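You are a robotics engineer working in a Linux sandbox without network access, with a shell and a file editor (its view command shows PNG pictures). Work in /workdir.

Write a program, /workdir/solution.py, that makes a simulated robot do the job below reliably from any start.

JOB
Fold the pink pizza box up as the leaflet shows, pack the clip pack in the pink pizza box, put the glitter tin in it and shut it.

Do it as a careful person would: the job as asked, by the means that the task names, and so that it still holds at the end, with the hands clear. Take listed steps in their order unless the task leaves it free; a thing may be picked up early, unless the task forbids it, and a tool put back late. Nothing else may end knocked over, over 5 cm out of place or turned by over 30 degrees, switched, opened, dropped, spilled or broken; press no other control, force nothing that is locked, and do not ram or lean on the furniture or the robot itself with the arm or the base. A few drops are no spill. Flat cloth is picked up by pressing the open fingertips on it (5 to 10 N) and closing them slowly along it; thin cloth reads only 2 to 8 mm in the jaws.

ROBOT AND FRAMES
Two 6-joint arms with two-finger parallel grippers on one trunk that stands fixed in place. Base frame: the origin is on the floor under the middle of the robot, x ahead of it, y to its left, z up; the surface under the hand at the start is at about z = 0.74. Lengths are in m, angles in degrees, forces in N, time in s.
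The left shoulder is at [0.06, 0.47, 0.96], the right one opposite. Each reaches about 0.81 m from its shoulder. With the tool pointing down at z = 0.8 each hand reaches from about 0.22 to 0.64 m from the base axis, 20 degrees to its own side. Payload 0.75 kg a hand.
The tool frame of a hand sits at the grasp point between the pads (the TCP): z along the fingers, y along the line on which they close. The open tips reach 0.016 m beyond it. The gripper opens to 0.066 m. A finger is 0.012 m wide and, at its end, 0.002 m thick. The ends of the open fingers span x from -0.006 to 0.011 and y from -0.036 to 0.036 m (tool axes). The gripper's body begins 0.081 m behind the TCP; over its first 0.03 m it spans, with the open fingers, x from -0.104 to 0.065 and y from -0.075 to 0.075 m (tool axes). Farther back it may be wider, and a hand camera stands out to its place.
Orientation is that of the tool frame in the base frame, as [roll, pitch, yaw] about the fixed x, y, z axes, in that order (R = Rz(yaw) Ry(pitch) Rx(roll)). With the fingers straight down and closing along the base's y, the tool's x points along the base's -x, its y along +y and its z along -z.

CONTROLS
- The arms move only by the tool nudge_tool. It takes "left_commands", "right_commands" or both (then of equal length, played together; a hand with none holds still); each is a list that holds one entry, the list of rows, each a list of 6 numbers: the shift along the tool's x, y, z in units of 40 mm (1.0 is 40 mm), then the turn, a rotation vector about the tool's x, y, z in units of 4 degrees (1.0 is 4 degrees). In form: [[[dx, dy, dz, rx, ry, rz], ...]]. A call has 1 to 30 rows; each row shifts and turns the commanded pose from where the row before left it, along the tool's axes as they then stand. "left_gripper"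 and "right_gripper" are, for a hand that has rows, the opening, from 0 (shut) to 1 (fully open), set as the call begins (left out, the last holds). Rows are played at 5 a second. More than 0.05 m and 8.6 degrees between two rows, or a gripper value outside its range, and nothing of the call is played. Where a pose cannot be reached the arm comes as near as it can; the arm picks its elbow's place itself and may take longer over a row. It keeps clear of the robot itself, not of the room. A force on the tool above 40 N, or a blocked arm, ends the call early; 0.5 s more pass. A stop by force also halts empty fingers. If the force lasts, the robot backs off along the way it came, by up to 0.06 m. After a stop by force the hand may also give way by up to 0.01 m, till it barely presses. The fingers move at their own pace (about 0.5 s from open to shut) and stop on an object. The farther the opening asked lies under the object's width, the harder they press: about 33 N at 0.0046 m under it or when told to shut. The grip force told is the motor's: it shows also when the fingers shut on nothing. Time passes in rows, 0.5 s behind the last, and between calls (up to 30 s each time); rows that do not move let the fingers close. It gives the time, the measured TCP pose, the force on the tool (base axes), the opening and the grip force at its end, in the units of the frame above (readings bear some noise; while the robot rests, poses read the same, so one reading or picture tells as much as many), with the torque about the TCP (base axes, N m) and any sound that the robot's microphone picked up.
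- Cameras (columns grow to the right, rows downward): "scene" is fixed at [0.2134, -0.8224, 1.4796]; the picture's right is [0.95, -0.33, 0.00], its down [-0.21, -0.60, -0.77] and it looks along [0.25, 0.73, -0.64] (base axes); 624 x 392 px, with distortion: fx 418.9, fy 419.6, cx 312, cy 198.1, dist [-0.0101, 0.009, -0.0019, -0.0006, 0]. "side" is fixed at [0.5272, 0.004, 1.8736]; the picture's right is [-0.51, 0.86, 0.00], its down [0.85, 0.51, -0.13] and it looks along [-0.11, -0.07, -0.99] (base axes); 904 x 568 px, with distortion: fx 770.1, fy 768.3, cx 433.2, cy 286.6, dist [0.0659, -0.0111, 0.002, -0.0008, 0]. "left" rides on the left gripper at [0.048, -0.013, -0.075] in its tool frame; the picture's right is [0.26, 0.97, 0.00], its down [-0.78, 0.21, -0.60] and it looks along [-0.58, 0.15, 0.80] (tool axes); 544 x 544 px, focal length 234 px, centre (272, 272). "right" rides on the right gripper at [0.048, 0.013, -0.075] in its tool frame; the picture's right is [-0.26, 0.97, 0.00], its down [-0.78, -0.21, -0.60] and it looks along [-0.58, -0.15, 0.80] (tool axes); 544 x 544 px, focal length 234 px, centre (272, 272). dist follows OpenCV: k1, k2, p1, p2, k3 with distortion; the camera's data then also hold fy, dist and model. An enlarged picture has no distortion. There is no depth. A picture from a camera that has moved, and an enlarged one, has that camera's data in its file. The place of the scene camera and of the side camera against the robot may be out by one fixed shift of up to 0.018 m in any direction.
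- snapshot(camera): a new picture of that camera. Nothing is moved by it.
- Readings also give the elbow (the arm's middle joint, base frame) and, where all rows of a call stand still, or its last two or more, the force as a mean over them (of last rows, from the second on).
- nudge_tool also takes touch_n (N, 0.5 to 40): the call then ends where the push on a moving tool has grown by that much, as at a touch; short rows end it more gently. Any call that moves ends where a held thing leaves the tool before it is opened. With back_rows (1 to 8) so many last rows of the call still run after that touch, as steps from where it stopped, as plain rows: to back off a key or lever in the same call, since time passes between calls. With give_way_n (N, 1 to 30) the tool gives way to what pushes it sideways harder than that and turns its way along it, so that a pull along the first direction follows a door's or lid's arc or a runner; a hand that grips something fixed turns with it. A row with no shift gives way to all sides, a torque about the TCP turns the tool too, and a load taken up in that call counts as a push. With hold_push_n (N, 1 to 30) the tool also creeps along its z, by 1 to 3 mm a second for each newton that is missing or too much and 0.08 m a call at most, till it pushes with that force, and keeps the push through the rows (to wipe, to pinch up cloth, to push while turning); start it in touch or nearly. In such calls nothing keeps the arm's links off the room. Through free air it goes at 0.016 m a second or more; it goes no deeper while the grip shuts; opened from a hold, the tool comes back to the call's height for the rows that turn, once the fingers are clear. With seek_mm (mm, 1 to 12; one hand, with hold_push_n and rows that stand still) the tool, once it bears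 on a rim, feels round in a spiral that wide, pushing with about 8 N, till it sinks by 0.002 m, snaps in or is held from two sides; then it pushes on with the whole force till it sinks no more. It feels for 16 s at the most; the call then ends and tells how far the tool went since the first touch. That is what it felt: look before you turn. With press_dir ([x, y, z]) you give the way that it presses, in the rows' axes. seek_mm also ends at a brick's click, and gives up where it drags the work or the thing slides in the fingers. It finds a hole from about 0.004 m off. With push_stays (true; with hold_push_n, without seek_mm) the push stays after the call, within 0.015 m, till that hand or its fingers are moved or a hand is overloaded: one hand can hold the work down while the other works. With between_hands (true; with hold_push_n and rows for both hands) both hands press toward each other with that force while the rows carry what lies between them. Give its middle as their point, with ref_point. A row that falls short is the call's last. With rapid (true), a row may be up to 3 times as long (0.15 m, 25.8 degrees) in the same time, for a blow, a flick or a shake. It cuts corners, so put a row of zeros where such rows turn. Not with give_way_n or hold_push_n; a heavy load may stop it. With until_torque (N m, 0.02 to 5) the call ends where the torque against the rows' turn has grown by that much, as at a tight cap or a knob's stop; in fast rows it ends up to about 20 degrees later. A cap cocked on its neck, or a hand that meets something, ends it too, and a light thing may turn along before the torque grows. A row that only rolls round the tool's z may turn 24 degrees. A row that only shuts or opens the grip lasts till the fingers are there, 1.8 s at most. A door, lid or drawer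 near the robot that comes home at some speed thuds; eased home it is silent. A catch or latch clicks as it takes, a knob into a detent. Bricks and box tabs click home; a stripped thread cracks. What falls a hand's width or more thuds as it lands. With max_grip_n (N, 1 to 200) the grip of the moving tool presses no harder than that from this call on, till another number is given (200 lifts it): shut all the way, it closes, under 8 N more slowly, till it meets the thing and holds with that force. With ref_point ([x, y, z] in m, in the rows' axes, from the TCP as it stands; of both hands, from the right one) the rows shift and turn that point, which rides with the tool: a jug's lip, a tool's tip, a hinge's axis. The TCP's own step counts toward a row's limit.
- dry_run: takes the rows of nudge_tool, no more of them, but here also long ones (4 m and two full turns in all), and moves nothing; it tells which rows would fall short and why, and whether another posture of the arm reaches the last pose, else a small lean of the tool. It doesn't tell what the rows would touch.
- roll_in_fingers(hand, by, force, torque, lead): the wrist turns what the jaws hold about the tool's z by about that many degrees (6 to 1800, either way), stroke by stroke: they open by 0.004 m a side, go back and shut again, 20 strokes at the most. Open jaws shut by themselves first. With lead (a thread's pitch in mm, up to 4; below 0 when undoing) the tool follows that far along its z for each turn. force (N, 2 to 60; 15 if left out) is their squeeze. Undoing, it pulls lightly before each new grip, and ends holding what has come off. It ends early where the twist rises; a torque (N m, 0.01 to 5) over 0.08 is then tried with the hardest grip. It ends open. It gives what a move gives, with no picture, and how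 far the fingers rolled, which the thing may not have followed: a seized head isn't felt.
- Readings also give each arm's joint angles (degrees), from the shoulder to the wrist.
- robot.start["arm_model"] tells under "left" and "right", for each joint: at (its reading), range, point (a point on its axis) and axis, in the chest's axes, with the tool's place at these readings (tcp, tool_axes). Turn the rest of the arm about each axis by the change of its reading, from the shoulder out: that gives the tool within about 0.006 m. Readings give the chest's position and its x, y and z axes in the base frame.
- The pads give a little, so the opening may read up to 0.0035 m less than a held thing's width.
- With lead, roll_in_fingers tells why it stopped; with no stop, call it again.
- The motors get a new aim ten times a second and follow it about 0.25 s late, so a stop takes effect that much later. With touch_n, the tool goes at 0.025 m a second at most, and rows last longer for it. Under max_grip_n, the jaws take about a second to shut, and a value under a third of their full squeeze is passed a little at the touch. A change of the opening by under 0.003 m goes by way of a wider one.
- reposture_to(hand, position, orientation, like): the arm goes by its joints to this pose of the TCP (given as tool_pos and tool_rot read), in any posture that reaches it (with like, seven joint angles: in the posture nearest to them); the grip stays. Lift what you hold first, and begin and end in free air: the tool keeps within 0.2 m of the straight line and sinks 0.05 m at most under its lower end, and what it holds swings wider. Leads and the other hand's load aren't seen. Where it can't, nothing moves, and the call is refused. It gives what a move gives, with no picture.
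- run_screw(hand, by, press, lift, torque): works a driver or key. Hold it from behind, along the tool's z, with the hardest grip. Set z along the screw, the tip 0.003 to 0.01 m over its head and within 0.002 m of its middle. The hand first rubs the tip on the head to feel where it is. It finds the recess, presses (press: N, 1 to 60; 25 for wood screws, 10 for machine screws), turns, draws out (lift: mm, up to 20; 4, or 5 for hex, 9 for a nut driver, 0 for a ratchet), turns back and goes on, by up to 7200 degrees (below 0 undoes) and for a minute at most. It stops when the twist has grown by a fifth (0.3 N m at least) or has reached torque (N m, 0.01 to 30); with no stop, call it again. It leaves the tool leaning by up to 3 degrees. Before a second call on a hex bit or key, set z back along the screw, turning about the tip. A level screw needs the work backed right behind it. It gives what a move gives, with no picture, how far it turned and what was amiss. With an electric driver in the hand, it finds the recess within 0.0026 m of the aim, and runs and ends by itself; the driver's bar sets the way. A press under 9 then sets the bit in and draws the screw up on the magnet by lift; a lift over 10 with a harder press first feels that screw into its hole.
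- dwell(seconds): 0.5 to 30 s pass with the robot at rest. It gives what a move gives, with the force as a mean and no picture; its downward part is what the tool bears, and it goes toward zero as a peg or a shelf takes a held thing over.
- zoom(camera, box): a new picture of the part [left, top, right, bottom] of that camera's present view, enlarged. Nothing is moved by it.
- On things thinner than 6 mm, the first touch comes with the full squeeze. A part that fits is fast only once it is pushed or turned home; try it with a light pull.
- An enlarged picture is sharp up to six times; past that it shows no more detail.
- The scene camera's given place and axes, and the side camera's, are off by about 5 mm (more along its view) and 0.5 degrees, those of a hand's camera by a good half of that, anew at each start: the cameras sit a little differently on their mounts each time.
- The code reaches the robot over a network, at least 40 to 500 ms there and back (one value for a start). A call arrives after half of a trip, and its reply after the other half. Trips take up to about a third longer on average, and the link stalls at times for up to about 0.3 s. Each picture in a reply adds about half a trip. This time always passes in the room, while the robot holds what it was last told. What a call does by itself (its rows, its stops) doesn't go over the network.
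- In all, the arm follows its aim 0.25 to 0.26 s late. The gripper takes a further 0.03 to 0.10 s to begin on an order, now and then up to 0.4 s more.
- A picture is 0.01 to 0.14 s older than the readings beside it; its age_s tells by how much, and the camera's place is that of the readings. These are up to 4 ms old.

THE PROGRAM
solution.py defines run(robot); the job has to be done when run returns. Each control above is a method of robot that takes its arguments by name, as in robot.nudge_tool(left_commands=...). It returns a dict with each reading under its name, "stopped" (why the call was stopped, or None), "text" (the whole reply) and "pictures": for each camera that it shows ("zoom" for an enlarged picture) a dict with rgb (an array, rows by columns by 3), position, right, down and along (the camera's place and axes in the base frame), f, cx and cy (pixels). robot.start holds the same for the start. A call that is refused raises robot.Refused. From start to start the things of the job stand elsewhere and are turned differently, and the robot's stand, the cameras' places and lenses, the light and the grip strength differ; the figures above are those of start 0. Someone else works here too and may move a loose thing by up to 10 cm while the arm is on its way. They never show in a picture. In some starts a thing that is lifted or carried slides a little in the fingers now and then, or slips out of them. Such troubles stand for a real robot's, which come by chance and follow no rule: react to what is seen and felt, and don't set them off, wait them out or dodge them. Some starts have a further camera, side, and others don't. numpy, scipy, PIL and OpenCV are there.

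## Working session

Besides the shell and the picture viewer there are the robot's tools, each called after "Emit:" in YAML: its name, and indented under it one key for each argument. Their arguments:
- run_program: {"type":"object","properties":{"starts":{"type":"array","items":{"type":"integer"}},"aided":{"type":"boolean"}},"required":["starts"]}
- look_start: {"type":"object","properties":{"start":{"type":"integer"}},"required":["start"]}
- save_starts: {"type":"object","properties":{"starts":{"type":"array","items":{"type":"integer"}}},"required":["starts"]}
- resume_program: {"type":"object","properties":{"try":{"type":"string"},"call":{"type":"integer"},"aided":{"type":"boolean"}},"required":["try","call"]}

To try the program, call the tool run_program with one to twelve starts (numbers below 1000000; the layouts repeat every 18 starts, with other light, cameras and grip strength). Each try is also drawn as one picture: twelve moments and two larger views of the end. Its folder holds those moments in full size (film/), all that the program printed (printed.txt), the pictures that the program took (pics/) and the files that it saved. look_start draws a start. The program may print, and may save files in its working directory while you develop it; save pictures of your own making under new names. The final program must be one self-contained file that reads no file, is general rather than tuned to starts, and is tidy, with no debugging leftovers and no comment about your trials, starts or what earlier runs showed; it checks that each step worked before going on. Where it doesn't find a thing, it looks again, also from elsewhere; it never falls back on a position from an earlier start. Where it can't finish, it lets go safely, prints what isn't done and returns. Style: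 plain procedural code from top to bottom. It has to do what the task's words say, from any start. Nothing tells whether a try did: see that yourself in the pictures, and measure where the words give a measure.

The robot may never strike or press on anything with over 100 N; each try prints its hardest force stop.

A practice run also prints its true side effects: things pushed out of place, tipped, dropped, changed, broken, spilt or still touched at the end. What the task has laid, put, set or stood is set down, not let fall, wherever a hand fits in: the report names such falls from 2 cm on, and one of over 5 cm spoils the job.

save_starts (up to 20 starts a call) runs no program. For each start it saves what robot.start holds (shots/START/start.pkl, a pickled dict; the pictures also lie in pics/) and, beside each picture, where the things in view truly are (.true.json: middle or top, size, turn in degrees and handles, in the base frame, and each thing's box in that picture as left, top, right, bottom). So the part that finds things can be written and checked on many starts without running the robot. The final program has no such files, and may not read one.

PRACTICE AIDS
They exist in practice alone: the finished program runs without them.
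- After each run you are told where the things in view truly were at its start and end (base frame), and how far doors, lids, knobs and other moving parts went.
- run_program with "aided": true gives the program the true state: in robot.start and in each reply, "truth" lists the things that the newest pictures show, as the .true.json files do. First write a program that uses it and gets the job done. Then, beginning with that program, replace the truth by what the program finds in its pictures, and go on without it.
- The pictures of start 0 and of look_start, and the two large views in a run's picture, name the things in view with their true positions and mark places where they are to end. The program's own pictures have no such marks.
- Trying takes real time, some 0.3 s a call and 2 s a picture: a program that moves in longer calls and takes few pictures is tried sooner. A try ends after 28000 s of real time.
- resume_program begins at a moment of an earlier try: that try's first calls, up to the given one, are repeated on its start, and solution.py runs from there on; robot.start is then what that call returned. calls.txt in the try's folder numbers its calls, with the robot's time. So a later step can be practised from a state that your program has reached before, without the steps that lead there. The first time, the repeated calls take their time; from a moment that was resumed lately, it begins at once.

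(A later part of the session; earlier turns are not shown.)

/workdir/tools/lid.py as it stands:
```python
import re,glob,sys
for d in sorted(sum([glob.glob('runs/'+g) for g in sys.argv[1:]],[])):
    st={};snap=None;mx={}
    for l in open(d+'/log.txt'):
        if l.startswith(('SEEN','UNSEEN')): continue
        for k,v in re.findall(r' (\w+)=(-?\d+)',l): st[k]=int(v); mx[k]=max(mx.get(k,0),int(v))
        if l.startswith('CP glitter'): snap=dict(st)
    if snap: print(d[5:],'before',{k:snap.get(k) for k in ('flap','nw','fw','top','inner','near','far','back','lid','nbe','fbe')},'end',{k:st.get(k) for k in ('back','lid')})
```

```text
truly, parts that move: pink pizza box back wall turns from 90 (shut) to 0 (open) degrees: -0 at the start, -0.3 to 90.6 on the way, 89.7 at the end; pink pizza box right side turns from 90 (shut) to 0 (open) degrees: 0 at the start, 0 to 161 on the way, 89.5 at the end; pink pizza box left side turns from 90 (shut) to 0 (open) degrees: 0 at the start, 0 to 149.5 on the way, 89.5 at the end; pink pizza box front wall turns from 90 (shut) to 0 (open) degrees: -0 at the start, -0.8 to 90.6 on the way, 89.5 at the end; pink pizza box right back ear turns from 90 (shut) to 0 (open) degrees: 0 at the start, -71 to 165.5 on the way, 91.3 at the end; pink pizza box wall top turns from 90 (shut) to 0 (open) degrees: -0 at the start, -0.5 to 97.7 on the way, 82.6 at the end; pink pizza box left back ear turns from 90 (shut) to 0 (open) degrees: 0 at the start, -32.2 to 170.4 on the way, 90.8 at the end; pink pizza box inner wall turns from 90 (shut) to 0 (open) degrees: 0 at the start, 0 to 109.1 on the way, 96.5 at the end
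The box is folded, packed and shut.

start 231: the program ran to its end; ended at 908 s after 547 calls; force stops 4, the hardest at 48 N; side effects: none; picture: runs/042_start231/film.png
truly, at the start (base frame, m): pink pizza box middle [0.416, -0.098, 0.741], turned 167.0 degrees; clip pack middle [0.368, 0.289, 0.754], turned 97.0 degrees; pink pizza box inside top [0.416, -0.1, 0.743], turned 167.0 degrees; glitter tin middle [0.492, 0.296, 0.754], turned 83.0 degrees; pink pizza box right side middle [0.293, -0.07, 0.741], turned to 0.0 degrees (shut 90.0, open 0.0); pink pizza box right front ear middle [0.323, 0.059, 0.741], turned to -0.0 degrees (shut 90.0, open 0.0); pink pizza box front wall middle [0.446, 0.029, 0.741], turned to -0.0 degrees (shut 90.0, open 0.0); pink pizza box wall top middle [0.452, 0.057, 0.741], turned to -0.0 degrees (shut 90.0, open 0.0); pink pizza box inner wall middle [0.458, 0.083, 0.741], turned to 0.0 degrees (shut 90.0, open 0.0); goods tray middle [0.423, 0.292, 0.745], turned 93.0 degrees; pink pizza box right back ear middle [0.264, -0.198, 0.741], turned to 0.0 degrees (shut 90.0, open 0.0); pink pizza box back wall middle [0.387, -0.226, 0.741], turned to -0.0 degrees (shut 90.0, open 0.0); pink pizza box left side middle [0.539, -0.127, 0.741], turned to 0.0 degrees (shut 90.0, open 0.0); pink pizza box left front ear middle [0.569, 0.002, 0.741], turned to -0.0 degrees (shut 90.0, open 0.0); pink pizza box left back ear middle [0.51, -0.254, 0.741], turned to 0.0 degrees (shut 90.0, open 0.0); pink pizza box right lid wing middle [0.245, -0.326, 0.741], turned to 0.0 degrees (shut 90.0, open 0.0)
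truly, at the end (base frame, m): pink pizza box middle [0.393, -0.087, 0.741], turned -178.0 degrees; clip pack middle [0.348, -0.072, 0.753], turned -178.0 degrees; pink pizza box inside top [0.393, -0.089, 0.743], turned -178.0 degrees; glitter tin middle [0.432, -0.052, 0.753], turned 160.0 degrees; goods tray middle [0.422, 0.292, 0.745], turned 93.0 degrees; pink pizza box wall top middle [0.39, 0.016, 0.791], turned to 83.1 degrees (shut 90.0, open 0.0); pink pizza box right front ear middle [0.318, 0.014, 0.766], turned to 89.6 degrees (shut 90.0, open 0.0); pink pizza box front wall middle [0.39, 0.02, 0.766], turned to 89.5 degrees (shut 90.0, open 0.0); pink pizza box inner wall middle [0.39, 0.012, 0.767], turned to 96.0 degrees (shut 90.0, open 0.0); pink pizza box lid flap middle [0.39, 0.009, 0.764], turned to 88.9 degrees (shut 90.0, open 0.0); pink pizza box right back ear middle [0.322, -0.193, 0.766], turned to 89.9 degrees (shut 90.0, open 0.0); pink pizza box back wall middle [0.396, -0.194, 0.766], turned to 90.4 degrees (shut 90.0, open 0.0); pink pizza box left front ear middle [0.462, 0.018, 0.766], turned to 89.6 degrees (shut 90.0, open 0.0); pink pizza box left back ear middle [0.47, -0.188, 0.766], turned to 90.9 degrees (shut 90.0, open 0.0); pink pizza box lid middle [0.393, -0.092, 0.787], turned to 91.4 degrees (shut 90.0, open 0.0); pink pizza box right side middle [0.291, -0.09, 0.766], turned to 89.7 degrees (shut 90.0, open 0.0)
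truly, parts that move: pink pizza box right side turns from 90 (shut) to 0 (open) degrees: 0 at the start, 0 to 156.4 on the way, 89.7 at the end; pink pizza box right front ear turns from 90 (shut) to 0 (open) degrees: -0 at the start, -54.4 to 172 on the way, 89.6 at the end; pink pizza box front wall turns from 90 (shut) to 0 (open) degrees: -0 at the start, -0.5 to 90.6 on the way, 89.5 at the end; pink pizza box wall top turns from 90 (shut) to 0 (open) degrees: -0 at the start, -0.3 to 98.2 on the way, 83.1 at the end; pink pizza box inner wall turns from 90 (shut) to 0 (open) degrees: 0 at the start, 0 to 107.4 on the way, 96 at the end; pink pizza box right back ear turns from 90 (shut) to 0 (open) degrees: 0 at the start, -54.8 to 171.6 on the way, 89.9 at the end; pink pizza box back wall turns from 90 (shut) to 0 (open) degrees: -0 at the start, -0.6 to 90.6 on the way, 90.4 at the end; pink pizza box left side turns from 90 (shut) to 0 (open) degrees: 0 at the start, 0 to 148 on the way, 89.4 at the end
The box is folded, packed and shut.
```

```bash
cd /workdir; python3 tools/lid.py '042*'; awk '/^CP back_ears/{f=1} f' runs/042_start227/log.txt | grep -E "SEEN|CP|!!|CUT|NOTE|rb|nw|fw" | cut -c1-170 | head -120
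```

```text
042_start220 before {'flap': 75, 'nw': 92, 'fw': 90, 'top': 83, 'inner': 96, 'near': 90, 'far': 89, 'back': 25, 'lid': -2, 'nbe': 91, 'fbe': 86} end {'back': 90, 'lid': 91}
042_start221 before {'flap': 72, 'nw': 89, 'fw': 92, 'top': 81, 'inner': 98, 'near': 90, 'far': 89, 'back': 23, 'lid': -2, 'nbe': 88, 'fbe': 84} end {'back': 90, 'lid': 91}
042_start222 before {'flap': 74, 'nw': 92, 'fw': 92, 'top': 82, 'inner': 97, 'near': 89, 'far': 90, 'back': 24, 'lid': -2, 'nbe': 90, 'fbe': 95} end {'back': 91, 'lid': 91}
042_start223 before {'flap': 68, 'nw': 89, 'fw': 90, 'top': 81, 'inner': 98, 'near': 92, 'far': 91, 'back': 23, 'lid': -2, 'nbe': 88, 'fbe': 88} end {'back': 89, 'lid': 93}
042_start224 before {'flap': 73, 'nw': 88, 'fw': 90, 'top': 80, 'inner': 98, 'near': 89, 'far': 91, 'back': 23, 'lid': -2, 'nbe': 87, 'fbe': 87} end {'back': 91, 'lid': 91}
042_start225 before {'flap': 70, 'nw': 90, 'fw': 90, 'top': 81, 'inner': 98, 'near': 90, 'far': 90, 'back': 24, 'lid': 2, 'nbe': 86, 'fbe': 84} end {'back': 91, 'lid': 91}
042_start226 before {'flap': 74, 'nw': 92, 'fw': 92, 'top': 84, 'inner': 95, 'near': 90, 'far': 91, 'back': 24, 'lid': -2, 'nbe': 89, 'fbe': 87} end {'back': 90, 'lid': 91}
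042_start227 before {'flap': 75, 'nw': 88, 'fw': 92, 'top': 82, 'inner': 97, 'near': 92, 'far': 90, 'back': 24, 'lid': -2, 'nbe': 89, 'fbe': 87} end {'back': 39, 'lid': 18}
042_start228 before {'flap': 74, 'nw': 91, 'fw': 92, 'top': 82, 'inner': 97, 'near': 90, 'far': 89, 'back': 24, 'lid': -2, 'nbe': 87, 'fbe': 88} end {'back': 90, 'lid': 91}
042_start229 before {'flap': 67, 'nw': 90, 'fw': 90, 'top': 83, 'inner': 96, 'near': 90, 'far': 90, 'back': 23, 'lid': -2, 'nbe': 86, 'fbe': 87} end {'back': 89, 'lid': 93}
042_start230 before {'flap': 68, 'nw': 90, 'fw': 90, 'top': 82, 'inner': 97, 'near': 90, 'far': 90, 'back': 24, 'lid': -2, 'nbe': 85, 'fbe': 87} end {'back': 91, 'lid': 91}
042_start231 before {'flap': 75, 'nw': 92, 'fw': 94, 'top': 84, 'inner': 97, 'near': 90, 'far': 88, 'back': 23, 'lid': -2, 'nbe': 89, 'fbe': 85} end {'back': 90, 'lid': 91}
CP back_ears 284 t463
SEEN n287 r 179/186 P410,-100,-2 d-4,4  0.2s
first_stroke n290 t472 r -114,-232,1 e-2,-2,-2 F-11,-2,20 w46.0 nw=1 B414,-104,-3
first_stroke n291 t475 r -105,-232,13 e3,-2,-4 F-8,-1,18 w40.7 nw=6 B415,-103,-2
UNSEEN n297 r 223/229 P412,-98,-1 d-3,3 nw=2(6)~4 0.8s
SEEN n299 r 272/280 P411,-99,-1 d-4,3 nw=6(6) 0.9s
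stroke n304 t494 r -105,-233,17 e-7,-3,-2 F-9,-4,28 w43.6 nw=58 B416,-103,-2
ease_off n305 t495 r -103,-233,17 e-6,-3,-3 F-5,-3,4 w41.9 nw=51 B418,-102,-1
ease_off n306 t496 r -105,-231,18 e-2,-1,-3 F-0,1,1 w54.3 nw=28 B418,-102,-1
SEEN n310 r 192/197 P415,-98,-0 d-4,4 nw=28(28) 0.7s
stroke n314 t508 r -94,-232,13 e-5,-2,-3 F-4,-2,17 w30.9 nw=98 B418,-102,-1
stroke n315 t510 r -90,-232,6 e-7,-2,-4 F-8,-2,21 w10.8 nw=124 B418,-102,-1
stroke n316 t511 r -89,-231,5 e-11,-1,-1 F-11,-4,28 w4.3 nw=141 B418,-102,-1
ease_off n317 t512 r -87,-232,5 e-9,-2,-3 F-12,-4,12 w4.6 nw=142 B419,-102,-1
ease_off n318 t514 r -90,-231,10 e-4,-1,-4 F-1,-1,3 w24.0 nw=102 B421,-101,0
ease_off n319 t515 r -95,-230,14 e-0,-0,-4 F3,3,3 w44.9 nw=76 B421,-101,0
SEEN n323 r 184/188 P418,-96,1 d-4,4 nw=77(76) 0.8s
stroke n327 t527 r -75,-231,12 e-1,-1,-4 F-3,-2,20 w29.3 nw=124 B421,-101,0
stroke n328 t528 r -74,-231,7 e-6,-1,-4 F-9,-2,20 w14.6 nw=150 B421,-101,0
stroke n329 t529 r -73,-231,5 e-9,-1,-2 F-11,-4,26 w8.9 nw=160 B421,-101,0
ease_off n331 t532 r -76,-230,13 e-1,-0,-4 F1,0,3 w37.3 nw=104 B424,-99,1
ease_off n332 t532 r -87,-230,17 e2,0,-3 F4,2,2 w65.9 nw=88 B425,-99,1
SEEN n335 r 210/218 P421,-95,2 d-4,3 nw=88(88) 0.9s
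SEEN n339 r 156/165 P354,-103,-2 d-5,3  0.4s
first_stroke n342 t547 r 110,-231,1 e-2,-1,-3 F13,1,26 w54.3 fw=1 B358,-106,-3
first_stroke n343 t549 r 100,-230,13 e-8,-0,-5 F0,-2,28 w40.1 fw=12 B358,-106,-3
SEEN n348 r 164/171 P352,-102,-3 d-6,3 fw=10(12)~3 0.8s
stroke n352 t563 r 100,-231,17 e1,-1,-3 F7,2,17 w43.2 fw=68 B356,-105,-4
CUT n353 row 1 (right hand): the held thing left the tool; the commanded pose is no
ease_off n354 t565 l 1,102,27 e-3,1,-3 F-2,2,8 w8.5 fw=33 B352,-105,-6
SEEN n358 r 134/142 P347,-103,-5 d-6,2 fw=34(33) 0.8s
stroke n361 t576 r 100,-230,0 e-2,-0,-3 F1,0,19 w55.4 fw=40 B353,-106,-6
stroke n362 t578 r 85,-230,12 e-1,0,-4 F-2,-1,21 w27.1 fw=115 B353,-106,-6
stroke n363 t579 r 83,-230,7 e3,0,-3 F6,2,13 w11.4 fw=145 B353,-106,-6
stroke n364 t580 r 83,-230,8 e7,-0,1 F9,2,16 w6.9 fw=148 B353,-106,-6
ease_off n365 t581 r 81,-231,10 e5,-1,2 F7,1,5 w4.0 fw=140 B352,-106,-7
ease_off n366 t582 r 85,-232,12 e-4,-2,-4 F-2,-2,5 w35.7 fw=95 B351,-106,-7
ease_off n367 t583 r 101,-230,20 e-2,-0,0 F-2,-1,1 w66.2 fw=78 B351,-106,-7
SEEN n370 r 148/159 P346,-103,-6 d-5,2 fw=78(78) 0.8s
stroke n373 t592 r 79,-230,0 e-4,0,-3 F-1,-0,20 w43.0 fw=86 B351,-106,-7
stroke n374 t595 r 70,-229,12 e-3,1,-3 F0,0,20 w29.3 fw=133 B352,-107,-7
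stroke n375 t596 r 67,-229,8 e-1,1,-3 F4,2,14 w15.2 fw=158 B352,-107,-7
stroke n376 t597 r 66,-229,5 e2,1,-2 F4,2,18 w7.6 fw=168 B352,-107,-7
ease_off n377 t598 r 63,-230,6 e1,-0,-2 F5,2,1 w7.5 fw=167 B351,-107,-7
ease_off n378 t600 r 72,-230,13 e-3,-0,-3 F-1,-1,4 w36.6 fw=115 B350,-107,-7
ease_off n379 t601 r 87,-231,18 e-2,-1,-1 F-1,-1,1 w65.8 fw=92 B350,-107,-7
SEEN n382 r 137/153 P345,-103,-7 d-5,3 fw=92(92) 0.8s
SEEN n386 r 82/94 P369,-99,2 d-5,4  1.6s
SEEN n395 r 75/90 P369,-99,2 d-5,3 flap=20(18)~3 3.7s
SEEN n404 r 84/99 P369,-99,2 d-4,3 flap=38(37) 3.5s
SEEN n416 r 74/86 P369,-99,2 d-4,3 flap=75(74) 3.6s
SEEN n418 r 160/184 P369,-99,2 d-5,3 fw=90(92) 3.2s
SEEN n420 r 352/359 P370,-100,2 d-3,3 nw=86(88) 0.7s
CP wings_and_flap 420 t671
SEEN n424 r 367/386 P392,-93,1 d-3,3  0.5s
SEEN n436 r 287/342 P395,-92,2 d-4,3 back=23 lid=-1(-2) 9.6s
CP back_wall 440 t716
SEEN n444 l 222/229 P394,-94,2 d-4,2  0.4s
CP clip_pack 459 t754
SEEN n462 l 218/224 P394,-95,2 d-4,2  0.4s
CP glitter_tin 477 t787
SEEN n480 l 178/187 P394,-93,2 d-4,2  0.4s
shut_lid n492 t812 r 23,-67,84 e23,-32,-3 F-3,-16,6 w0.0 fbe=101 nbe=101 nw=87 B414,-76,5 z9 tilt5
!! Setback at shutting the lid: the lid sticks on its way.
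!!   run > lid > shut_lid
SEEN n501 l 186/193 P391,-89,4 d-4,2 back=40~3 lid=11(15)~4 2.2s
shut_lid n514 t852 r -0,-304,168 e-0,0,-2 F-0,1,-2 w0.0 flap=74 lid=18 nw=86 B399,-81,3
!! Setback at shutting the lid: the lid sticks on its way.
!!   run > lid > shut_lid
SEEN n521 l 240/260 P393,-86,5 d-4,1 back=46~3 lid=6(17)~4 2.3s
shut_lid n533 t888 r -0,-300,171 e-0,-1,-3 F-0,1,-3 w0.0 lid=19 nw=84 B402,-76,4
!! Setback at shutting the lid: the lid sticks on its way.
!!   run > lid > shut_lid
SEEN n540 l 217/244 P394,-82,6 d-5,2 back=40~3 lid=16(18)~4 2.2s
shut_lid n552 t922 r -0,-292,178 e-0,-1,-2 F1,1,-3 w0.0 lid=19 near=90 nw=83 B403,-76,6
!! Setback at shutting the lid: the lid sticks on its way.
!!   run > lid > shut_lid
!! Not done: shutting the lid.
```

```bash
cd /workdir && awk '/^CP glitter_tin/{f=1} f' runs/042_start227/log.txt | cut -c1-170 | head -44; echo; for s in 224 221; do awk '/^CP glitter_tin/{f=1} f' runs/042_start$s/log.txt | cut -c1-170 | head -24; echo; done; ls runs/042_start227/film
```

```text
CP glitter_tin 477 t787
rise n478 t789 l 35,48,155 e-0,1,-3 F1,-1,-2 w66.2  B398,-95,2
SEEN n480 l 178/187 P394,-93,2 d-4,2  0.4s
stand_on n482 t795 l -2,115,4 e-2,-0,-0 F-2,3,3 w66.2  B398,-95,2
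stand_on n483 t796 l -2,115,3 e-2,-0,-1 F-5,5,12 w66.2  B398,-95,2
stand_on n484 t797 l -1,115,3 e-1,-0,-1 F-7,8,15 w66.2  B398,-95,2
rise n485 t799 r -90,-239,248 e-0,0,-2 F0,0,-1 w66.1  B398,-95,2
shut_lid n487 t806 r 2,-119,77 e2,-3,2 F-1,-2,-0 w0.0 back=82 fbe=89 lid=2 B399,-92,2
shut_lid n488 t807 r 2,-102,76 e2,-2,2 F-1,-4,1 w0.0 back=90 fbe=90 lid=11 nbe=90 B398,-92,2
shut_lid n489 t808 r 3,-97,72 e3,-5,-0 F0,-5,3 w0.0 lid=21 B399,-91,2
shut_lid n490 t809 r 3,-91,70 e3,-7,-3 F0,-5,1 w0.0 lid=33 B399,-90,2
shut_lid n491 t810 r 8,-79,76 e8,-14,-3 F-0,-8,-0 w0.0 fbe=92 lid=40 nbe=92 B402,-85,3 z5 tilt2
shut_lid n492 t812 r 23,-67,84 e23,-32,-3 F-3,-16,6 w0.0 fbe=101 nbe=101 nw=87 B414,-76,5 z9 tilt5
shut_lid n493 t816 r 0,-375,73 e0,-1,-0 F-3,2,-0 w0.0 fbe=87 lid=16 B398,-86,3
!! Setback at shutting the lid: the lid sticks on its way.
!!   run > lid > shut_lid
rise n494 t818 l 1,117,106 e1,2,-4 F0,0,-1 w65.9  B396,-91,3
rise n495 t819 l 1,117,205 e1,2,-3 F0,-1,-2 w65.9 back=37 B396,-91,3
rise n497 t822 r 1,-376,109 e1,-3,-1 F0,0,-2 w0.0  B396,-91,3
rise n498 t824 r 1,-376,204 e1,-2,-3 F-0,-0,-2 w0.0  B396,-91,3
SEEN n501 l 186/193 P391,-89,4 d-4,2 back=40~3 lid=11(15)~4 2.2s
stand_on n503 t833 l -1,115,4 e-1,-0,0 F-3,5,5 w65.9  B396,-91,3
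stand_on n504 t834 l -0,115,3 e-0,-0,-0 F-3,4,12 w65.9  B396,-91,3
stand_on n505 t835 l -1,114,3 e-1,-1,-1 F-4,9,16 w65.9  B396,-91,3
rise n506 t837 r -83,-305,274 e-0,0,-2 F-0,0,-2 w0.0  B396,-91,3
shut_lid n508 t843 r 2,-118,77 e2,-3,2 F0,-1,-1 w0.0 back=74 fbe=88 lid=23 nbe=89 B396,-89,3
shut_lid n509 t844 r -1,-98,76 e-1,2,1 F0,-1,-1 w0.0 back=89 fbe=90 lid=24 B396,-89,3
shut_lid n510 t845 r -1,-91,71 e-1,0,-1 F-0,-2,0 w0.0 back=90 lid=33 nbe=90 B396,-89,3
shut_lid n511 t846 r 0,-88,69 e0,-4,-3 F-0,-4,-0 w0.0 lid=40 B396,-88,4
shut_lid n512 t847 r 8,-79,75 e8,-14,-4 F-1,-7,1 w0.0 fbe=91 B402,-82,5 z3 tilt2
shut_lid n513 t848 r 22,-68,84 e22,-33,-3 F-2,-17,7 w0.0 fbe=100 nbe=100 B414,-74,6 z8 tilt4
shut_lid n514 t852 r -0,-304,168 e-0,0,-2 F-0,1,-2 w0.0 flap=74 lid=18 nw=86 B399,-81,3
!! Setback at shutting the lid: the lid sticks on its way.
!!   run > lid > shut_lid
rise n515 t854 l 1,117,107 e1,2,-3 F0,-1,-2 w65.8 lid=17 B397,-87,4
rise n516 t857 l 2,116,292 e2,1,-4 F-0,-1,-1 w65.8 back=38 fbe=87 nbe=89 B397,-87,4
rise n518 t860 r -1,-305,293 e-1,-0,-3 F1,0,-2 w0.0  B397,-87,4
SEEN n521 l 240/260 P393,-86,5 d-4,1 back=46~3 lid=6(17)~4 2.3s
stand_on n523 t870 l -1,115,4 e-1,-0,-0 F-3,5,6 w65.8  B397,-87,4
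stand_on n524 t871 l -1,115,3 e-1,-0,-0 F-4,6,12 w65.8  B397,-87,4
stand_on n525 t872 l -1,114,3 e-1,-1,-1 F-4,7,14 w65.8  B397,-87,4
shut_lid n527 t878 r 1,-118,77 e1,-3,2 F-1,-1,-1 w0.0 back=74 fbe=88 lid=24 B397,-85,4
shut_lid n528 t879 r -2,-97,74 e-2,2,-0 F-1,-1,-2 w0.0 back=88 fbe=90 lid=26 B397,-86,4
shut_lid n529 t880 r -2,-91,71 e-2,1,-2 F1,-2,1 w0.0 back=90 lid=35 nbe=90 B397,-86,4

CP glitter_tin 488 t710
rise n489 t712 l 36,48,150 e1,1,-4 F0,-2,-2 w66.0  B385,-97,0
SEEN n491 l 198/199 P387,-98,1 d3,-1  0.4s
stand_on n493 t718 l -2,114,3 e-2,-1,-1 F-1,1,1 w66.0  B385,-97,0
stand_on n494 t718 l -2,114,2 e-2,-1,-2 F-4,8,12 w66.0  B385,-97,0
stand_on n495 t719 l -1,114,2 e-1,-1,-2 F-6,7,14 w66.0  B385,-97,0
rise n496 t721 r -88,-241,248 e-1,-1,-2 F1,1,-2 w66.1  B385,-97,0
shut_lid n498 t729 r 2,-118,77 e2,-3,2 F-1,-2,0 w0.0 back=81 fbe=89 lid=2 nbe=89 B386,-93,1
shut_lid n499 t730 r 1,-101,75 e1,-1,1 F-2,-4,1 w0.0 back=90 lid=10 nbe=90 B385,-92,1
shut_lid n500 t730 r 2,-94,73 e2,-3,0 F-0,-4,5 w0.0 fbe=90 lid=22 B385,-91,1
shut_lid n501 t731 r 2,-89,71 e2,-5,-2 F-0,-5,2 w0.0 lid=33 B386,-90,1
shut_lid n502 t732 r 2,-67,77 e2,-2,-2 F0,-2,-1 w0.0 fbe=92 lid=49 nbe=92 B386,-87,2
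shut_lid n503 t733 r 1,-36,85 e1,-1,-2 F-2,-3,1 w0.0 lid=60 B387,-88,2
shut_lid n504 t735 r -0,-0,91 e-0,-1,-2 F-2,-2,1 w0.0 lid=68 B387,-88,2
shut_lid n505 t736 r -1,35,95 e-1,-1,-3 F-2,-3,0 w0.0 lid=72 B386,-89,2
shut_lid n506 t737 l 0,140,47 e0,2,-3 F3,-2,-2 w66.0  B386,-89,2
shut_lid n507 t739 l -0,139,69 e-0,1,-0 F0,1,-3 w0.0  B386,-89,2
shut_lid n508 t740 l 2,98,63 e2,7,-6 F-3,3,-3 w0.0 flap=104 nbe=90 B388,-89,1
shut_lid n509 t742 r 2,38,68 e2,-4,-4 F-3,-2,2 w0.0 back=88 flap=91 lid=87 B389,-97,1
shut_lid n510 t743 l 0,141,79 e0,1,-1 F1,-3,-2 w0.0  B389,-97,1
shut_lid n511 t744 r -0,46,49 e-0,-7,-7 F-4,-6,13 w0.0 back=91 flap=89 lid=91 nbe=93 B390,-94,2
shut_lid n512 t746 r -1,54,73 e-1,1,-2 F-0,1,-2 w0.0 nbe=90 B390,-93,1
rise n513 t746 l 1,140,108 e1,0,-2 F1,-0,-3 w0.0  B390,-93,1
rise n514 t747 r -0,54,107 e-0,0,-3 F1,-0,-2 w0.0  B390,-93,1

CP glitter_tin 503 t761
rise n504 t763 l 34,47,151 e-1,-0,-4 F-1,0,-2 w66.2  B391,-89,3
SEEN n506 l 204/204 P395,-90,3 d4,-1  0.4s
stand_on n508 t769 l 0,116,5 e0,1,1 F-2,5,5 w66.2  B391,-89,3
stand_on n509 t770 l 1,116,5 e1,1,1 F-4,9,14 w66.2  B391,-89,3
stand_on n510 t770 l 1,116,4 e1,1,1 F-4,8,14 w66.2  B391,-89,3
rise n511 t772 r -96,-245,249 e-0,-3,-1 F1,0,-2 w65.8  B391,-89,3
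shut_lid n513 t779 r 2,-117,78 e2,-2,4 F-2,-2,-1 w0.1 back=82 fbe=89 lid=3 B391,-85,3
shut_lid n514 t780 r 2,-101,77 e2,-1,2 F-1,-4,-0 w0.1 back=90 fbe=90 lid=9 nbe=90 B391,-84,3
shut_lid n515 t781 r 3,-94,74 e3,-3,2 F-1,-4,4 w0.1 lid=22 B392,-84,3
shut_lid n516 t782 r 3,-88,71 e3,-4,-1 F-0,-5,2 w0.1 lid=34 B392,-84,3
shut_lid n517 t783 r 2,-70,77 e2,-5,-2 F1,-2,-1 w0.1 lid=48 B392,-82,4
shut_lid n518 t784 r 0,-38,84 e0,-3,-3 F-2,-3,2 w0.1 lid=60 B392,-82,4
shut_lid n519 t786 r -1,-2,91 e-1,-2,-3 F-2,-3,2 w0.1 lid=68 B392,-82,4
shut_lid n520 t787 r 1,35,96 e1,-1,-1 F-1,-3,0 w0.1 lid=71 B392,-83,4
shut_lid n521 t788 l -1,138,47 e-1,0,-3 F3,-2,-2 w66.2  B392,-83,4
shut_lid n522 t789 l 0,140,67 e0,2,-2 F1,0,-3 w0.0  B392,-83,4
shut_lid n523 t791 l 1,99,60 e1,8,-9 F-3,5,-3 w0.0 flap=100 B393,-82,3
shut_lid n524 t792 r 5,42,77 e5,-0,5 F-2,-3,7 w0.1 flap=118 lid=80 B396,-81,3
shut_lid n525 t794 l 2,139,79 e2,-1,-1 F3,-3,-2 w0.0 flap=94 lid=82 B396,-81,3
shut_lid n526 t795 r 1,48,49 e1,-5,-7 F-4,-6,12 w0.1 flap=89 lid=91 B397,-78,3
shut_lid n527 t796 r -1,52,73 e-1,-1,-2 F-0,-1,-2 w0.1  B397,-78,3
rise n528 t797 l -1,142,107 e-1,2,-3 F-1,-0,-2 w0.0  B397,-78,3
rise n529 t798 r -0,53,109 e-0,-1,-1 F1,-0,-2 w0.1  B397,-78,3

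00_0s.png
01_62s.png
02_86s.png
03_125s.png
04_179s.png
05_228s.png
06_315s.png
07_391s.png
08_538s.png
09_741s.png
10_824s.png
11_932s.png
```

```bash
cd /workdir && python3 tools/ws.py '04[12]*' nw fw | cut -c1-200; cat tools/ws.py
```

```text
041/200 nw P41>16 w40:71>33 w4:144>76 w8:164>88 yaw 1
041/200 fw P49>20 w37:69>33 w8:151>80 w7:168>91 yaw -4
041/201 nw P4>4 P48>20 w37:73>38 w7:148>83 w8:162>93 yaw 2
041/201 fw P14>14 w44:70>32 w5:142>79 w8:163>90 yaw -9
041/203 nw P41>16 w39:68>34 w6:147>79 w8:164>91 yaw 2
041/203 fw P8>8 w42:58>28 w5:147>79 w7:168>94 yaw -5
041/204 nw P43>17 w40:75>38 w8:153>83 w8:164>92 yaw 0
041/204 fw P10>10 w39:28>28 w29:78>42 w8:154>82 w9:164>91 yaw -6
041/205 nw P0>0 P1>0 P8>8 w43:60>28 w4:141>76 w9:!162>89 yaw 1
041/205 fw P17>17 w40:66>32 w8:152>81 w6:172>96 yaw -6
041/206 nw P2>2 P17>17 w39:71>33 w7:150>82 w8:!162>91 yaw 2
041/206 fw P14>14 w51:26>26 w8:133>70 w7:166>89 yaw -3
041/208 nw P43>17 w40:70>33 w6:148>81 w8:!165>91 yaw 0
041/208 fw P13>13 w37:47>21 w35:31>31 w7:150>80 w8:165>91 yaw -5
041/211 nw P42>17 w42:76>35 w8:150>81 w7:167>92 yaw 0
041/211 fw P13>13 w44:65>30 w2:129>70 w6:170>90 yaw -5
041/214 nw P1>2 P2>2 P44>17 w37:67>34 w7:149>81 w9:!159>89 yaw 3
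041/214 fw P0>0 P0>0 P1>1 P!0>1 P0>0 P44>18 w37:59>29 w3:144>76 w9:163>88 yaw -9
041/216 nw P43>17 w39:71>36 w7:148>79 w7:166>90 yaw 1
041/216 fw P4>4 w42:16>16 w36:60>30 w5:!144>78 w7:170>92 yaw -6
041/217 nw P41>16 w41:72>34 w7:148>79 w9:!161>90 yaw 1
041/217 fw P14>14 w39:18>18 w38:67>32 w8:152>82 w7:170>93 yaw -6
042/220 nw P42>17 w36:61>34 w5:144>80 w8:162>92 yaw 2
042/220 fw P!18>18 w35:64>32 w9:112>62 w8:166>90 yaw -7
042/221 nw P11>11 w42:64>30 w3:144>78 w8:163>89 yaw 0
042/221 fw P!17>17 w37:62>29 w5:141>71 w8:164>87 w12:164>92 yaw -2
042/222 nw P41>16 w33:62>32 w5:145>79 w8:163>92 yaw 0
042/222 fw P!2>1 P43>18 w39:74>36 w7:149>80 w7:168>92 yaw -6
042/223 nw P42>16 w41:74>35 w5:145>78 w8:163>89 yaw 2
042/223 fw P1>0 P7>7 P46>19 w38:34>34 w8:152>81 w9:165>90 yaw -7
042/224 nw P42>16 w40:72>34 w6:147>78 w9:161>88 yaw 0
042/224 fw P48>20 w36:60>30 w6:145>77 w6:169>90 yaw -4
042/225 nw P1>1 P44>17 w37:64>32 w6:146>79 w8:!159>90 yaw 1
042/225 fw P!15>15 w37:60>28 w28:79>42 w3:138>76 w8:166>90 yaw -11
042/226 nw P42>16 w39:68>34 w7:147>81 w8:164>92 yaw 1
042/226 fw P47>19 w36:60>33 w7:148>78 w7:166>91 yaw -6
042/227 nw P6>6 w43:58>28 w4:142>76 w8:160>88 yaw 0
042/227 fw P12>12 w43:68>33 w6:148>78 w7:168>92 yaw -7
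042/228 nw P6>6 w41:52>26 w6:146>80 w8:162>91 yaw 1
042/228 fw P6>6 w42:57>25 w0:34>34 w8:151>80 w8:165>91 yaw -6
042/229 nw P1>0 P2>0 P42>16 w40:71>34 w7:147>81 w8:161>90 yaw 2
042/229 fw P!2>1 P13>13 w39:24>24 w32:72>38 w7:150>80 w8:163>89 yaw -7
042/230 nw P!0>1 P2>0 P2>0 P41>16 w42:75>35 w4:149>79 w8:!165>90 yaw 2
042/230 fw P46>19 w39:71>32 w7:150>82 w8:163>90 yaw -6
042/231 nw P42>16 w40:70>35 w8:150>81 w8:!163>92 yaw 1
042/231 fw P12>12 w39:25>25 w29:77>38 w7:150>80 w5:171>94 yaw -6
# strokes per flap: kind, rest before -> last width, max angle, rest after, box yaw
import sys,re,glob
for d in sorted(glob.glob('runs/'+sys.argv[1])):
    out={}; cur=[]
    for l in open(d+'/log.txt'):
        if re.match(r'(first_stroke|stroke|ease_off|CUT)',l): cur.append(l)
        elif l.startswith(('SEEN','UNSEEN')) and cur:
            m=re.search(r' (near|far|nw|fw|flap)=(-?\d+)\((-?\d+)\)',l)
            st=[c for c in cur if 'stroke' in c.split()[0] and ' r ' in c]
            if m and st:
                k=m.group(1); a=[int(x) for c in cur for x in re.findall(' '+k+r'=(-?\d+)',c)]
                out.setdefault(k,[]).append('%s%s%s>%s'%('P' if st[0][0]=='f' else 'w'+re.search(r' w(\d+)',st[-1]).group(1)+':','!' if any('force' in c for c in cur if c.startswith('CUT')) else '',max(a or [0]),m.group(3)))
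                y=re.search(r'B-?\d+,-?\d+,(-?\d+)',st[-1]); out[k+'y']=y and y.group(1)
            cur=[]
    for k in sys.argv[2:] or ('far','near','nw','fw','flap'):
        if k in out: print(d[5:].replace('_start','/'),k,' '.join(out[k]),'yaw',out[k+'y'])
```

```bash
cd /workdir && grep -E "SEEN|CP|!!|CUT|NOTE|fold_ear" runs/042_start222/log.txt | awk '/^CP inner_wall/{f=1} /^CP back_ears/{f=0} f' | cut -c1-170; echo; awk '/^CP front_wall/{f=1} /^CP inner_wall/{f=0} f' runs/042_start223/log.txt | cut -c1-150; echo; head -8 runs/042_start225/log.txt; grep -h CAL runs/042*/log.txt
```

```text
CP inner_wall 261 t471
SEEN n268 r 248/253 P360,-99,-1 d-2,2 fbe=-10(-9) 0.8s
fold_ear n270 t488 r 131,-126,26 e-0,1,-1 F0,-0,0 w0.0  B362,-103,-1
fold_ear n271 t491 r 80,-77,28 e4,-3,1 F-3,-3,2 w0.0 far=90 fbe=168 B362,-103,-1
fold_ear n272 t493 r 65,-118,88 e-1,0,-2 F2,3,-2 w0.0 fbe=87 B362,-103,-1
UNSEEN n276 r 242/250 P360,-99,-1 d-1,3 fbe=108(87)~8 1.0s
SEEN n278 r 201/244 P360,-100,-1 d-2,3 fbe=-37(87)~3 4.8s
!! Setback at the back ears: the far back ear does not stay in.
!!   run > back_ears > require
SEEN n287 l 160/188 P361,-101,-1 d-1,2  2.1s
UNSEEN n293 r 252/254 P361,-101,-1 d-1,3 fbe=108(86)~8 1.2s
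SEEN n295 r 203/242 P360,-102,-1 d-1,3 fbe=-39(86)~3 5.8s
fold_ear n297 t545 r 140,-107,24 e0,-0,-2 F0,0,1 w0.0  B362,-105,-2
fold_ear n298 t548 r 79,-77,27 e2,-4,0 F-3,-3,1 w0.0 fbe=166 B362,-105,-2
fold_ear n299 t550 r 68,-123,87 e-1,1,-3 F4,2,-2 w0.0 fbe=90 B362,-105,-2
UNSEEN n303 r 248/250 P361,-102,-1 d-0,3 fbe=102(90)~8 1.2s
SEEN n305 r 204/245 P361,-102,-1 d-1,3 fbe=-38(90) 5.5s
!! Setback at the back ears: the far back ear does not stay in.
!!   run > back_ears > require
SEEN n314 l 157/187 P362,-103,-1 d-1,2  2.0s
UNSEEN n320 r 246/250 P361,-104,-2 d-1,3 fbe=108(90)~8 1.2s
SEEN n322 r 201/243 P361,-104,-2 d-2,3 fbe=-38(90) 5.6s
fold_ear n324 t602 r 140,-109,26 e-0,-1,-1 F1,1,2 w0.0  B363,-107,-2
fold_ear n325 t605 r 82,-75,27 e3,-4,0 F-4,-4,2 w0.0 fbe=172 B363,-107,-2
fold_ear n326 t607 r 68,-123,87 e-0,-1,-3 F3,2,-2 w0.0 fbe=95 B363,-107,-2
UNSEEN n330 r 246/252 P361,-104,-2 d-1,2 fbe=108(95)~8 1.2s
SEEN n332 r 221/258 P361,-104,-2 d-1,3 fbe=95(95) 5.6s
SEEN n336 r 246/262 P407,-99,-2 d-1,3 nbe=-27(-27) 1.3s
fold_ear n338 t632 r -141,-113,28 e-0,-1,1 F2,0,1 w0.2  B409,-103,-2
fold_ear n339 t635 r -84,-71,26 e-0,-0,-1 F0,-3,1 w0.2 near=89 nbe=172 B409,-103,-2
fold_ear n340 t637 r -66,-117,89 e1,-0,-1 F2,3,-2 w0.2 nbe=90 B409,-103,-2
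SEEN n344 r 256/274 P407,-100,-2 d-1,2 nbe=91(90) 1.5s

CP front_wall 224 t331
hold_wall n225 t334 r 106,63,30 e-1,0,-2 F-2,-2,2 w2.3 front=35 B336,-106,0
hold_wall n226 t335 r 101,-33,30 e-0,1,-2 F-2,-3,17 w2.3  B336,-106,0
release n227 t336 r 98,-36,21 e-3,-2,-11 F-0,-1,-1 w65.8 far=84 B336,-106,0
release n228 t337 r 102,-53,59 e1,-1,-3 F3,2,-2 w65.8  B336,-106,0
rise n229 t338 r 101,-53,106 e1,-1,-4 F0,0,-2 w65.8  B336,-106,0
stand_on n231 t342 r 2,-45,6 e2,-0,-1 F-1,-2,2 w65.8  B336,-106,0
stand_on n232 t342 r 3,-45,5 e3,0,-2 F-0,-1,15 w66.0  B336,-105,0
stand_on n233 t343 r 3,-45,5 e3,0,-2 F-2,-3,24 w66.0  B336,-105,0
SEEN n235 l 191/208 P339,-102,0 d4,2 front=35(35) top=1(1)~5 inner=1(1)~6 nbe=-0(-25) 1.6s
roll_front n237 t350 l 2,228,40 e2,1,-1 F-2,2,5 w49.3  B336,-105,0
roll_front n238 t352 l 0,109,62 e0,2,-6 F-3,6,5 w49.8 ffe=93 front=91 inner=12 nfe=98 top=19 B336,-105,0
roll_front n239 t353 l 0,100,56 e0,0,-4 F-2,5,3 w49.7 ffe=94 nfe=101 top=35 B336,-105,0
roll_front n240 t354 l 0,99,53 e0,-0,-1 F-1,3,5 w50.3 ffe=96 top=46 B336,-105,0
roll_front n241 t355 l -1,97,52 e-1,-2,-1 F0,-1,8 w29.9 inner=9 nfe=91 top=53 B336,-105,0
roll_front n242 t356 l -1,98,36 e-1,-1,-0 F-4,5,16 w30.1 far=90 ffe=91 front=86 inner=16 near=90 nfe=89 top=94 B336,-105,0
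roll_front n243 t358 l -1,93,36 e-1,-1,0 F-1,4,7 w40.0 inner=18 B336,-105,0
roll_front n244 t359 l -1,91,30 e-1,-3,2 F-3,5,7 w34.8 far=91 front=88 inner=32 nfe=91 top=97 B336,-105,0
roll_front n245 t360 l -0,92,25 e-0,-3,8 F1,-1,7 w30.9 inner=38 B336,-105,0
seat_tabs n246 t361 l 2,97,22 e2,0,10 F-7,12,15 w19.2 inner=62 B336,-106,0
seat_tabs n247 t362 l 2,97,23 e2,-1,10 F-1,2,9 w17.3 far=90 ffe=90 inner=64 nfe=90 B336,-106,0
seat_tabs n248 t364 l 2,97,21 e2,-2,10 F-7,11,15 w19.4 front=90 inner=68 top=91 B336,-106,0
seat_tabs n249 t365 l 2,98,22 e2,-1,8 F-1,1,6 w16.9 front=89 inner=72 B336,-106,0
seat_tabs n250 t367 l 2,97,19 e2,-2,8 F-4,8,11 w19.3 inner=74 top=88 B336,-106,0
seat_tabs n251 t369 l 2,98,21 e2,-0,7 F1,-0,4 w15.9 far=89 inner=81 near=89 top=84 B336,-106,0
seat_tabs n252 t370 l 2,98,18 e2,-2,7 F-3,7,9 w17.9 ffe=91 front=90 inner=86 top=79 B336,-106,0
seat_tabs n253 t372 l 3,99,17 e3,-0,3 F2,-3,3 w13.4 ffe=90 front=89 inner=102 top=71 B336,-106,0
seat_tabs n254 t374 l 2,100,15 e2,-1,4 F-3,6,6 w13.7 ffe=91 front=91 inner=104 nfe=91 top=69 B336,-106,0
seat_tabs n255 t377 l 2,100,14 e2,-2,1 F7,-11,-0 w13.6 ffe=90 front=89 inner=106 nfe=90 top=68 B336,-105,0
seat_tabs n256 t379 l 0,104,12 e0,2,1 F-7,12,5 w11.9 ffe=91 front=91 inner=110 nfe=91 B335,-105,0
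seat_tabs n257 t380 l 1,103,9 e1,1,-3 F4,-7,2 w9.3 ffe=90 inner=102 nfe=90 top=78 B335,-105,0
rise n258 t382 r -0,-49,108 e0,-2,-2 F1,0,-1 w65.5  B334,-105,0
press_tabs n259 t384 l -0,105,8 e-0,3,-4 F3,-4,2 w9.4  B334,-104,1
TIGHT right press_tabs 27 room 4 ease 1.00
SEEN n261 r 61/77 P336,-106,1 d2,-3 nbe=-0(-25) 0.9s
press_tabs n263 t389 r 82,104,55 e-2,0,-3 F-3,-3,2 w0.1  B333,-103,1
press_tabs n264 t390 r 81,100,44 e-3,-4,-14 F4,4,15 w0.1  B333,-103,1
press_tabs n265 t391 r 83,104,70 e-1,0,-3 F4,2,-2 w0.1  B333,-103,1
press_tabs n266 t392 r 84,102,58 e0,-0,-1 F-2,-2,1 w0.1  B333,-103,1
press_tabs n267 t394 r 82,99,44 e-2,-3,-14 F-0,-1,21 w0.1  B333,-103,1
press_tabs n268 t395 r 84,101,71 e-0,-1,-2 F5,2,-2 w0.1  B333,-103,1
press_tabs n269 t396 r 83,104,56 e-1,-2,-2 F-3,-1,1 w0.1  B333,-103,1
press_tabs n270 t397 r 81,101,44 e-2,-5,-14 F0,0,23 w0.1  B333,-103,1
press_tabs n271 t398 r 82,104,73 e-2,-2,-1 F5,3,-2 w0.1  B333,-103,1
press_tabs n272 t399 r 84,102,56 e-0,-2,-2 F-3,-2,1 w0.1  B333,-103,1
press_tabs n273 t400 r 82,99,44 e-2,-5,-14 F-1,-1,24 w0.1  B333,-103,1
press_tabs n274 t402 r 83,102,68 e-0,-2,-5 F4,2,-2 w0.1  B333,-103,1
press_tabs n275 t403 r 85,29,108 e1,-3,-2 F4,2,-1 w0.1  B333,-103,1
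release n276 t405 l 2,108,9 e-3,2,-3 F1,-1,-1 w65.9 front=90 inner=100 B333,-103,1
release n277 t406 l -13,102,41 e-4,-1,-2 F2,-4,-2 w65.9  B333,-103,1
rise n278 t407 l -13,102,108 e-4,0,-2 F-1,-0,-2 w65.9  B333,-103,1
rise n279 t408 r 85,29,119 e1,-3,-2 F0,-0,-2 w0.1  B333,-103,1
rise n281 t411 l -13,102,116 e-3,-0,-2 F0,-1,-3 w65.9  B333,-103,1
SEEN n283 l 170/171 P335,-101,1 d3,2 front=89(90) top=81(79)~8 inner=98(100)~8 1.4s
!! Setback at the inner wall and its tabs: the tabs have not clicked home.
!!   run > inner_wall > require
SEEN n287 l 170/173 P336,-101,1 d3,1 front=88(90) top=81(79)~8 inner=98(100)~8 1.6s
hold_wall n289 t423 l -0,103,28 e-0,0,-2 F0,-1,-0 w50.0  B333,-103,1
hold_wall n290 t424 l -1,104,27 e-1,0,-3 F0,-0,3 w8.7 top=80 B333,-103,1
hold_wall n291 t425 l 4,100,27 e-1,0,-3 F-3,6,2 w8.7  B336,-107,0
hold_wall n292 t426 l -1,103,27 e-1,0,-3 F-3,2,11 w8.7  B336,-107,0
press_tabs n293 t427 l -1,103,27 e-1,0,-3 F-3,3,11 w8.7  B336,-107,0
TIGHT right press_tabs 30 room 3 ease 0.10
open_jaws n295 t430 r 82,50,103 e-1,-2,-7 F-2,-1,-1 w66.1  B336,-107,0
SEEN n296 r 83/92 P338,-108,0 d2,-1 nbe=-0(-25) 0.2s
press_tabs n298 t433 r 80,103,56 e-3,-1,-2 F-4,-3,1 w0.0  B336,-107,0
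press_tabs n299 t434 r 78,100,43 e-5,-4,-15 F-1,-1,13 w0.0  B336,-107,0
press_tabs n300 t435 r 80,102,70 e-3,-2,-3 F3,2,-2 w0.0  B336,-107,0
press_tabs n301 t436 r 82,99,55 e-1,-3,-3 F-5,-3,0 w0.0  B336,-107,0
press_tabs n302 t438 r 81,97,44 e-2,-4,-14 F1,0,18 w0.0  B336,-107,0
NOTE n303  heard: click, click
press_tabs n303 t438 r 83,100,70 e-0,-2,-3 F5,4,-2 w0.0  B336,-107,0
press_tabs n304 t440 r 82,29,108 e-1,-3,-2 F4,2,-2 w0.0  B336,-107,0
release n305 t441 l 0,109,20 e-2,3,-10 F-1,1,-0 w29.3 inner=99 B336,-107,0
release n306 t442 l 2,107,63 e-0,1,-2 F0,-1,-3 w29.3  B336,-107,0
rise n307 t442 l 2,107,108 e-0,0,-2 F-0,0,-2 w29.3  B336,-107,0
rise n308 t443 r 83,29,119 e0,-3,-3 F0,0,-3 w0.0  B336,-107,0
rise n310 t446 l 1,107,116 e-0,0,-2 F-1,-1,-1 w29.3  B336,-107,0
open_jaws n312 t450 l -43,142,170 e-0,2,-8 F1,-2,-1 w65.7  B336,-107,0
SEEN n313 l 185/196 P339,-105,0 d4,1 front=89(90) top=81(80)~8 inner=98(99)~8 1.4s

CAL 2 [ 346.2 -153.8  -17.8] (array([ 342., -159.,  741.]), -19.0) 10s
CAL 2 [ 345.  -153.8  -17.8] (array([ 342., -159.,  741.]), -19.0) 12s
!! Setback at finding the blank: the flat blank is not seen clearly.
!!   run > find_blank > require
CAL 4 [ 348.5 -152.9  -17.6] (array([ 342., -159.,  741.]), -19.0) 13s
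CAL 4 [ 346.7 -153.5  -17.8] (array([ 342., -159.,  741.]), -19.0) 14s
CP find_blank 54 t80
stand_on n57 t116 l -0,183,8 e-0,-2,1 F-3,2,4 w65.9  B342,-159,-19
CAL 6 [ 379.8 -161.8   20.2] (array([ 376., -162.,  741.]), 20.0) 15s
CAL 6 [ 379.8 -161.8   20.2] (array([ 376., -162.,  741.]), 20.0) 15s
CAL 6 [ 360.6 -105.     5. ] (array([ 357., -105.,  741.]), 5.0) 15s
CAL 6 [ 360.5 -105.2    5. ] (array([ 357., -105.,  741.]), 5.0) 13s
CAL 5 [309.2 -73.4  23.6] (array([311., -76., 741.]), 23.0) 16s
CAL 5 [309.1 -73.5  23.6] (array([311., -76., 741.]), 23.0) 13s
CAL 5 [ 306.4 -174.8    9. ] (array([ 302., -176.,  741.]), 9.0) 17s
CAL 6 [ 306.2 -174.4    9.1] (array([ 302., -176.,  741.]), 9.0) 11s
CAL 4 [281.8 -74.1  11.1] (array([280., -71., 741.]), 11.0) 18s
CAL 6 [282.9 -72.3  10.9] (array([280., -71., 741.]), 11.0) 14s
CAL 2 [ 346.2 -153.8  -17.8] (array([ 342., -159.,  741.]), -19.0) 10s
CAL 2 [ 345.  -153.8  -17.8] (array([ 342., -159.,  741.]), -19.0) 12s
CAL 4 [ 348.5 -152.9  -17.6] (array([ 342., -159.,  741.]), -19.0) 13s
CAL 4 [ 346.7 -153.5  -17.8] (array([ 342., -159.,  741.]), -19.0) 14s
CAL 6 [345.  -58.   14.4] (array([344., -58., 741.]), 14.0) 16s
CAL 6 [345.  -58.1  14.5] (array([344., -58., 741.]), 14.0) 12s
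CAL 6 [ 304.3 -146.4    1.9] (array([ 309., -148.,  741.]), 1.0) 10s
CAL 6 [ 304.3 -146.3    2. ] (array([ 309., -148.,  741.]), 1.0) 13s
CAL 6 [ 386.  -128.2  -29.1] (array([ 384., -129.,  741.]), -29.0) 10s
CAL 6 [ 385.9 -128.2  -29.1] (array([ 384., -129.,  741.]), -29.0) 14s
CAL 5 [ 319.8 -177.2   11.6] (array([ 315., -176.,  741.]), 11.0) 15s
CAL 6 [ 319.7 -177.4   11.6] (array([ 315., -176.,  741.]), 11.0) 15s
CAL 5 [346.5 -97.9  -8.1] (array([344., -98., 741.]), -8.0) 15s
CAL 6 [346.2 -98.   -8.1] (array([344., -98., 741.]), -8.0) 13s
CAL 6 [423.5 -97.  -12.5] (array([416., -98., 741.]), -13.0) 14s
CAL 6 [423.6 -96.9 -12.5] (array([416., -98., 741.]), -13.0) 15s
```

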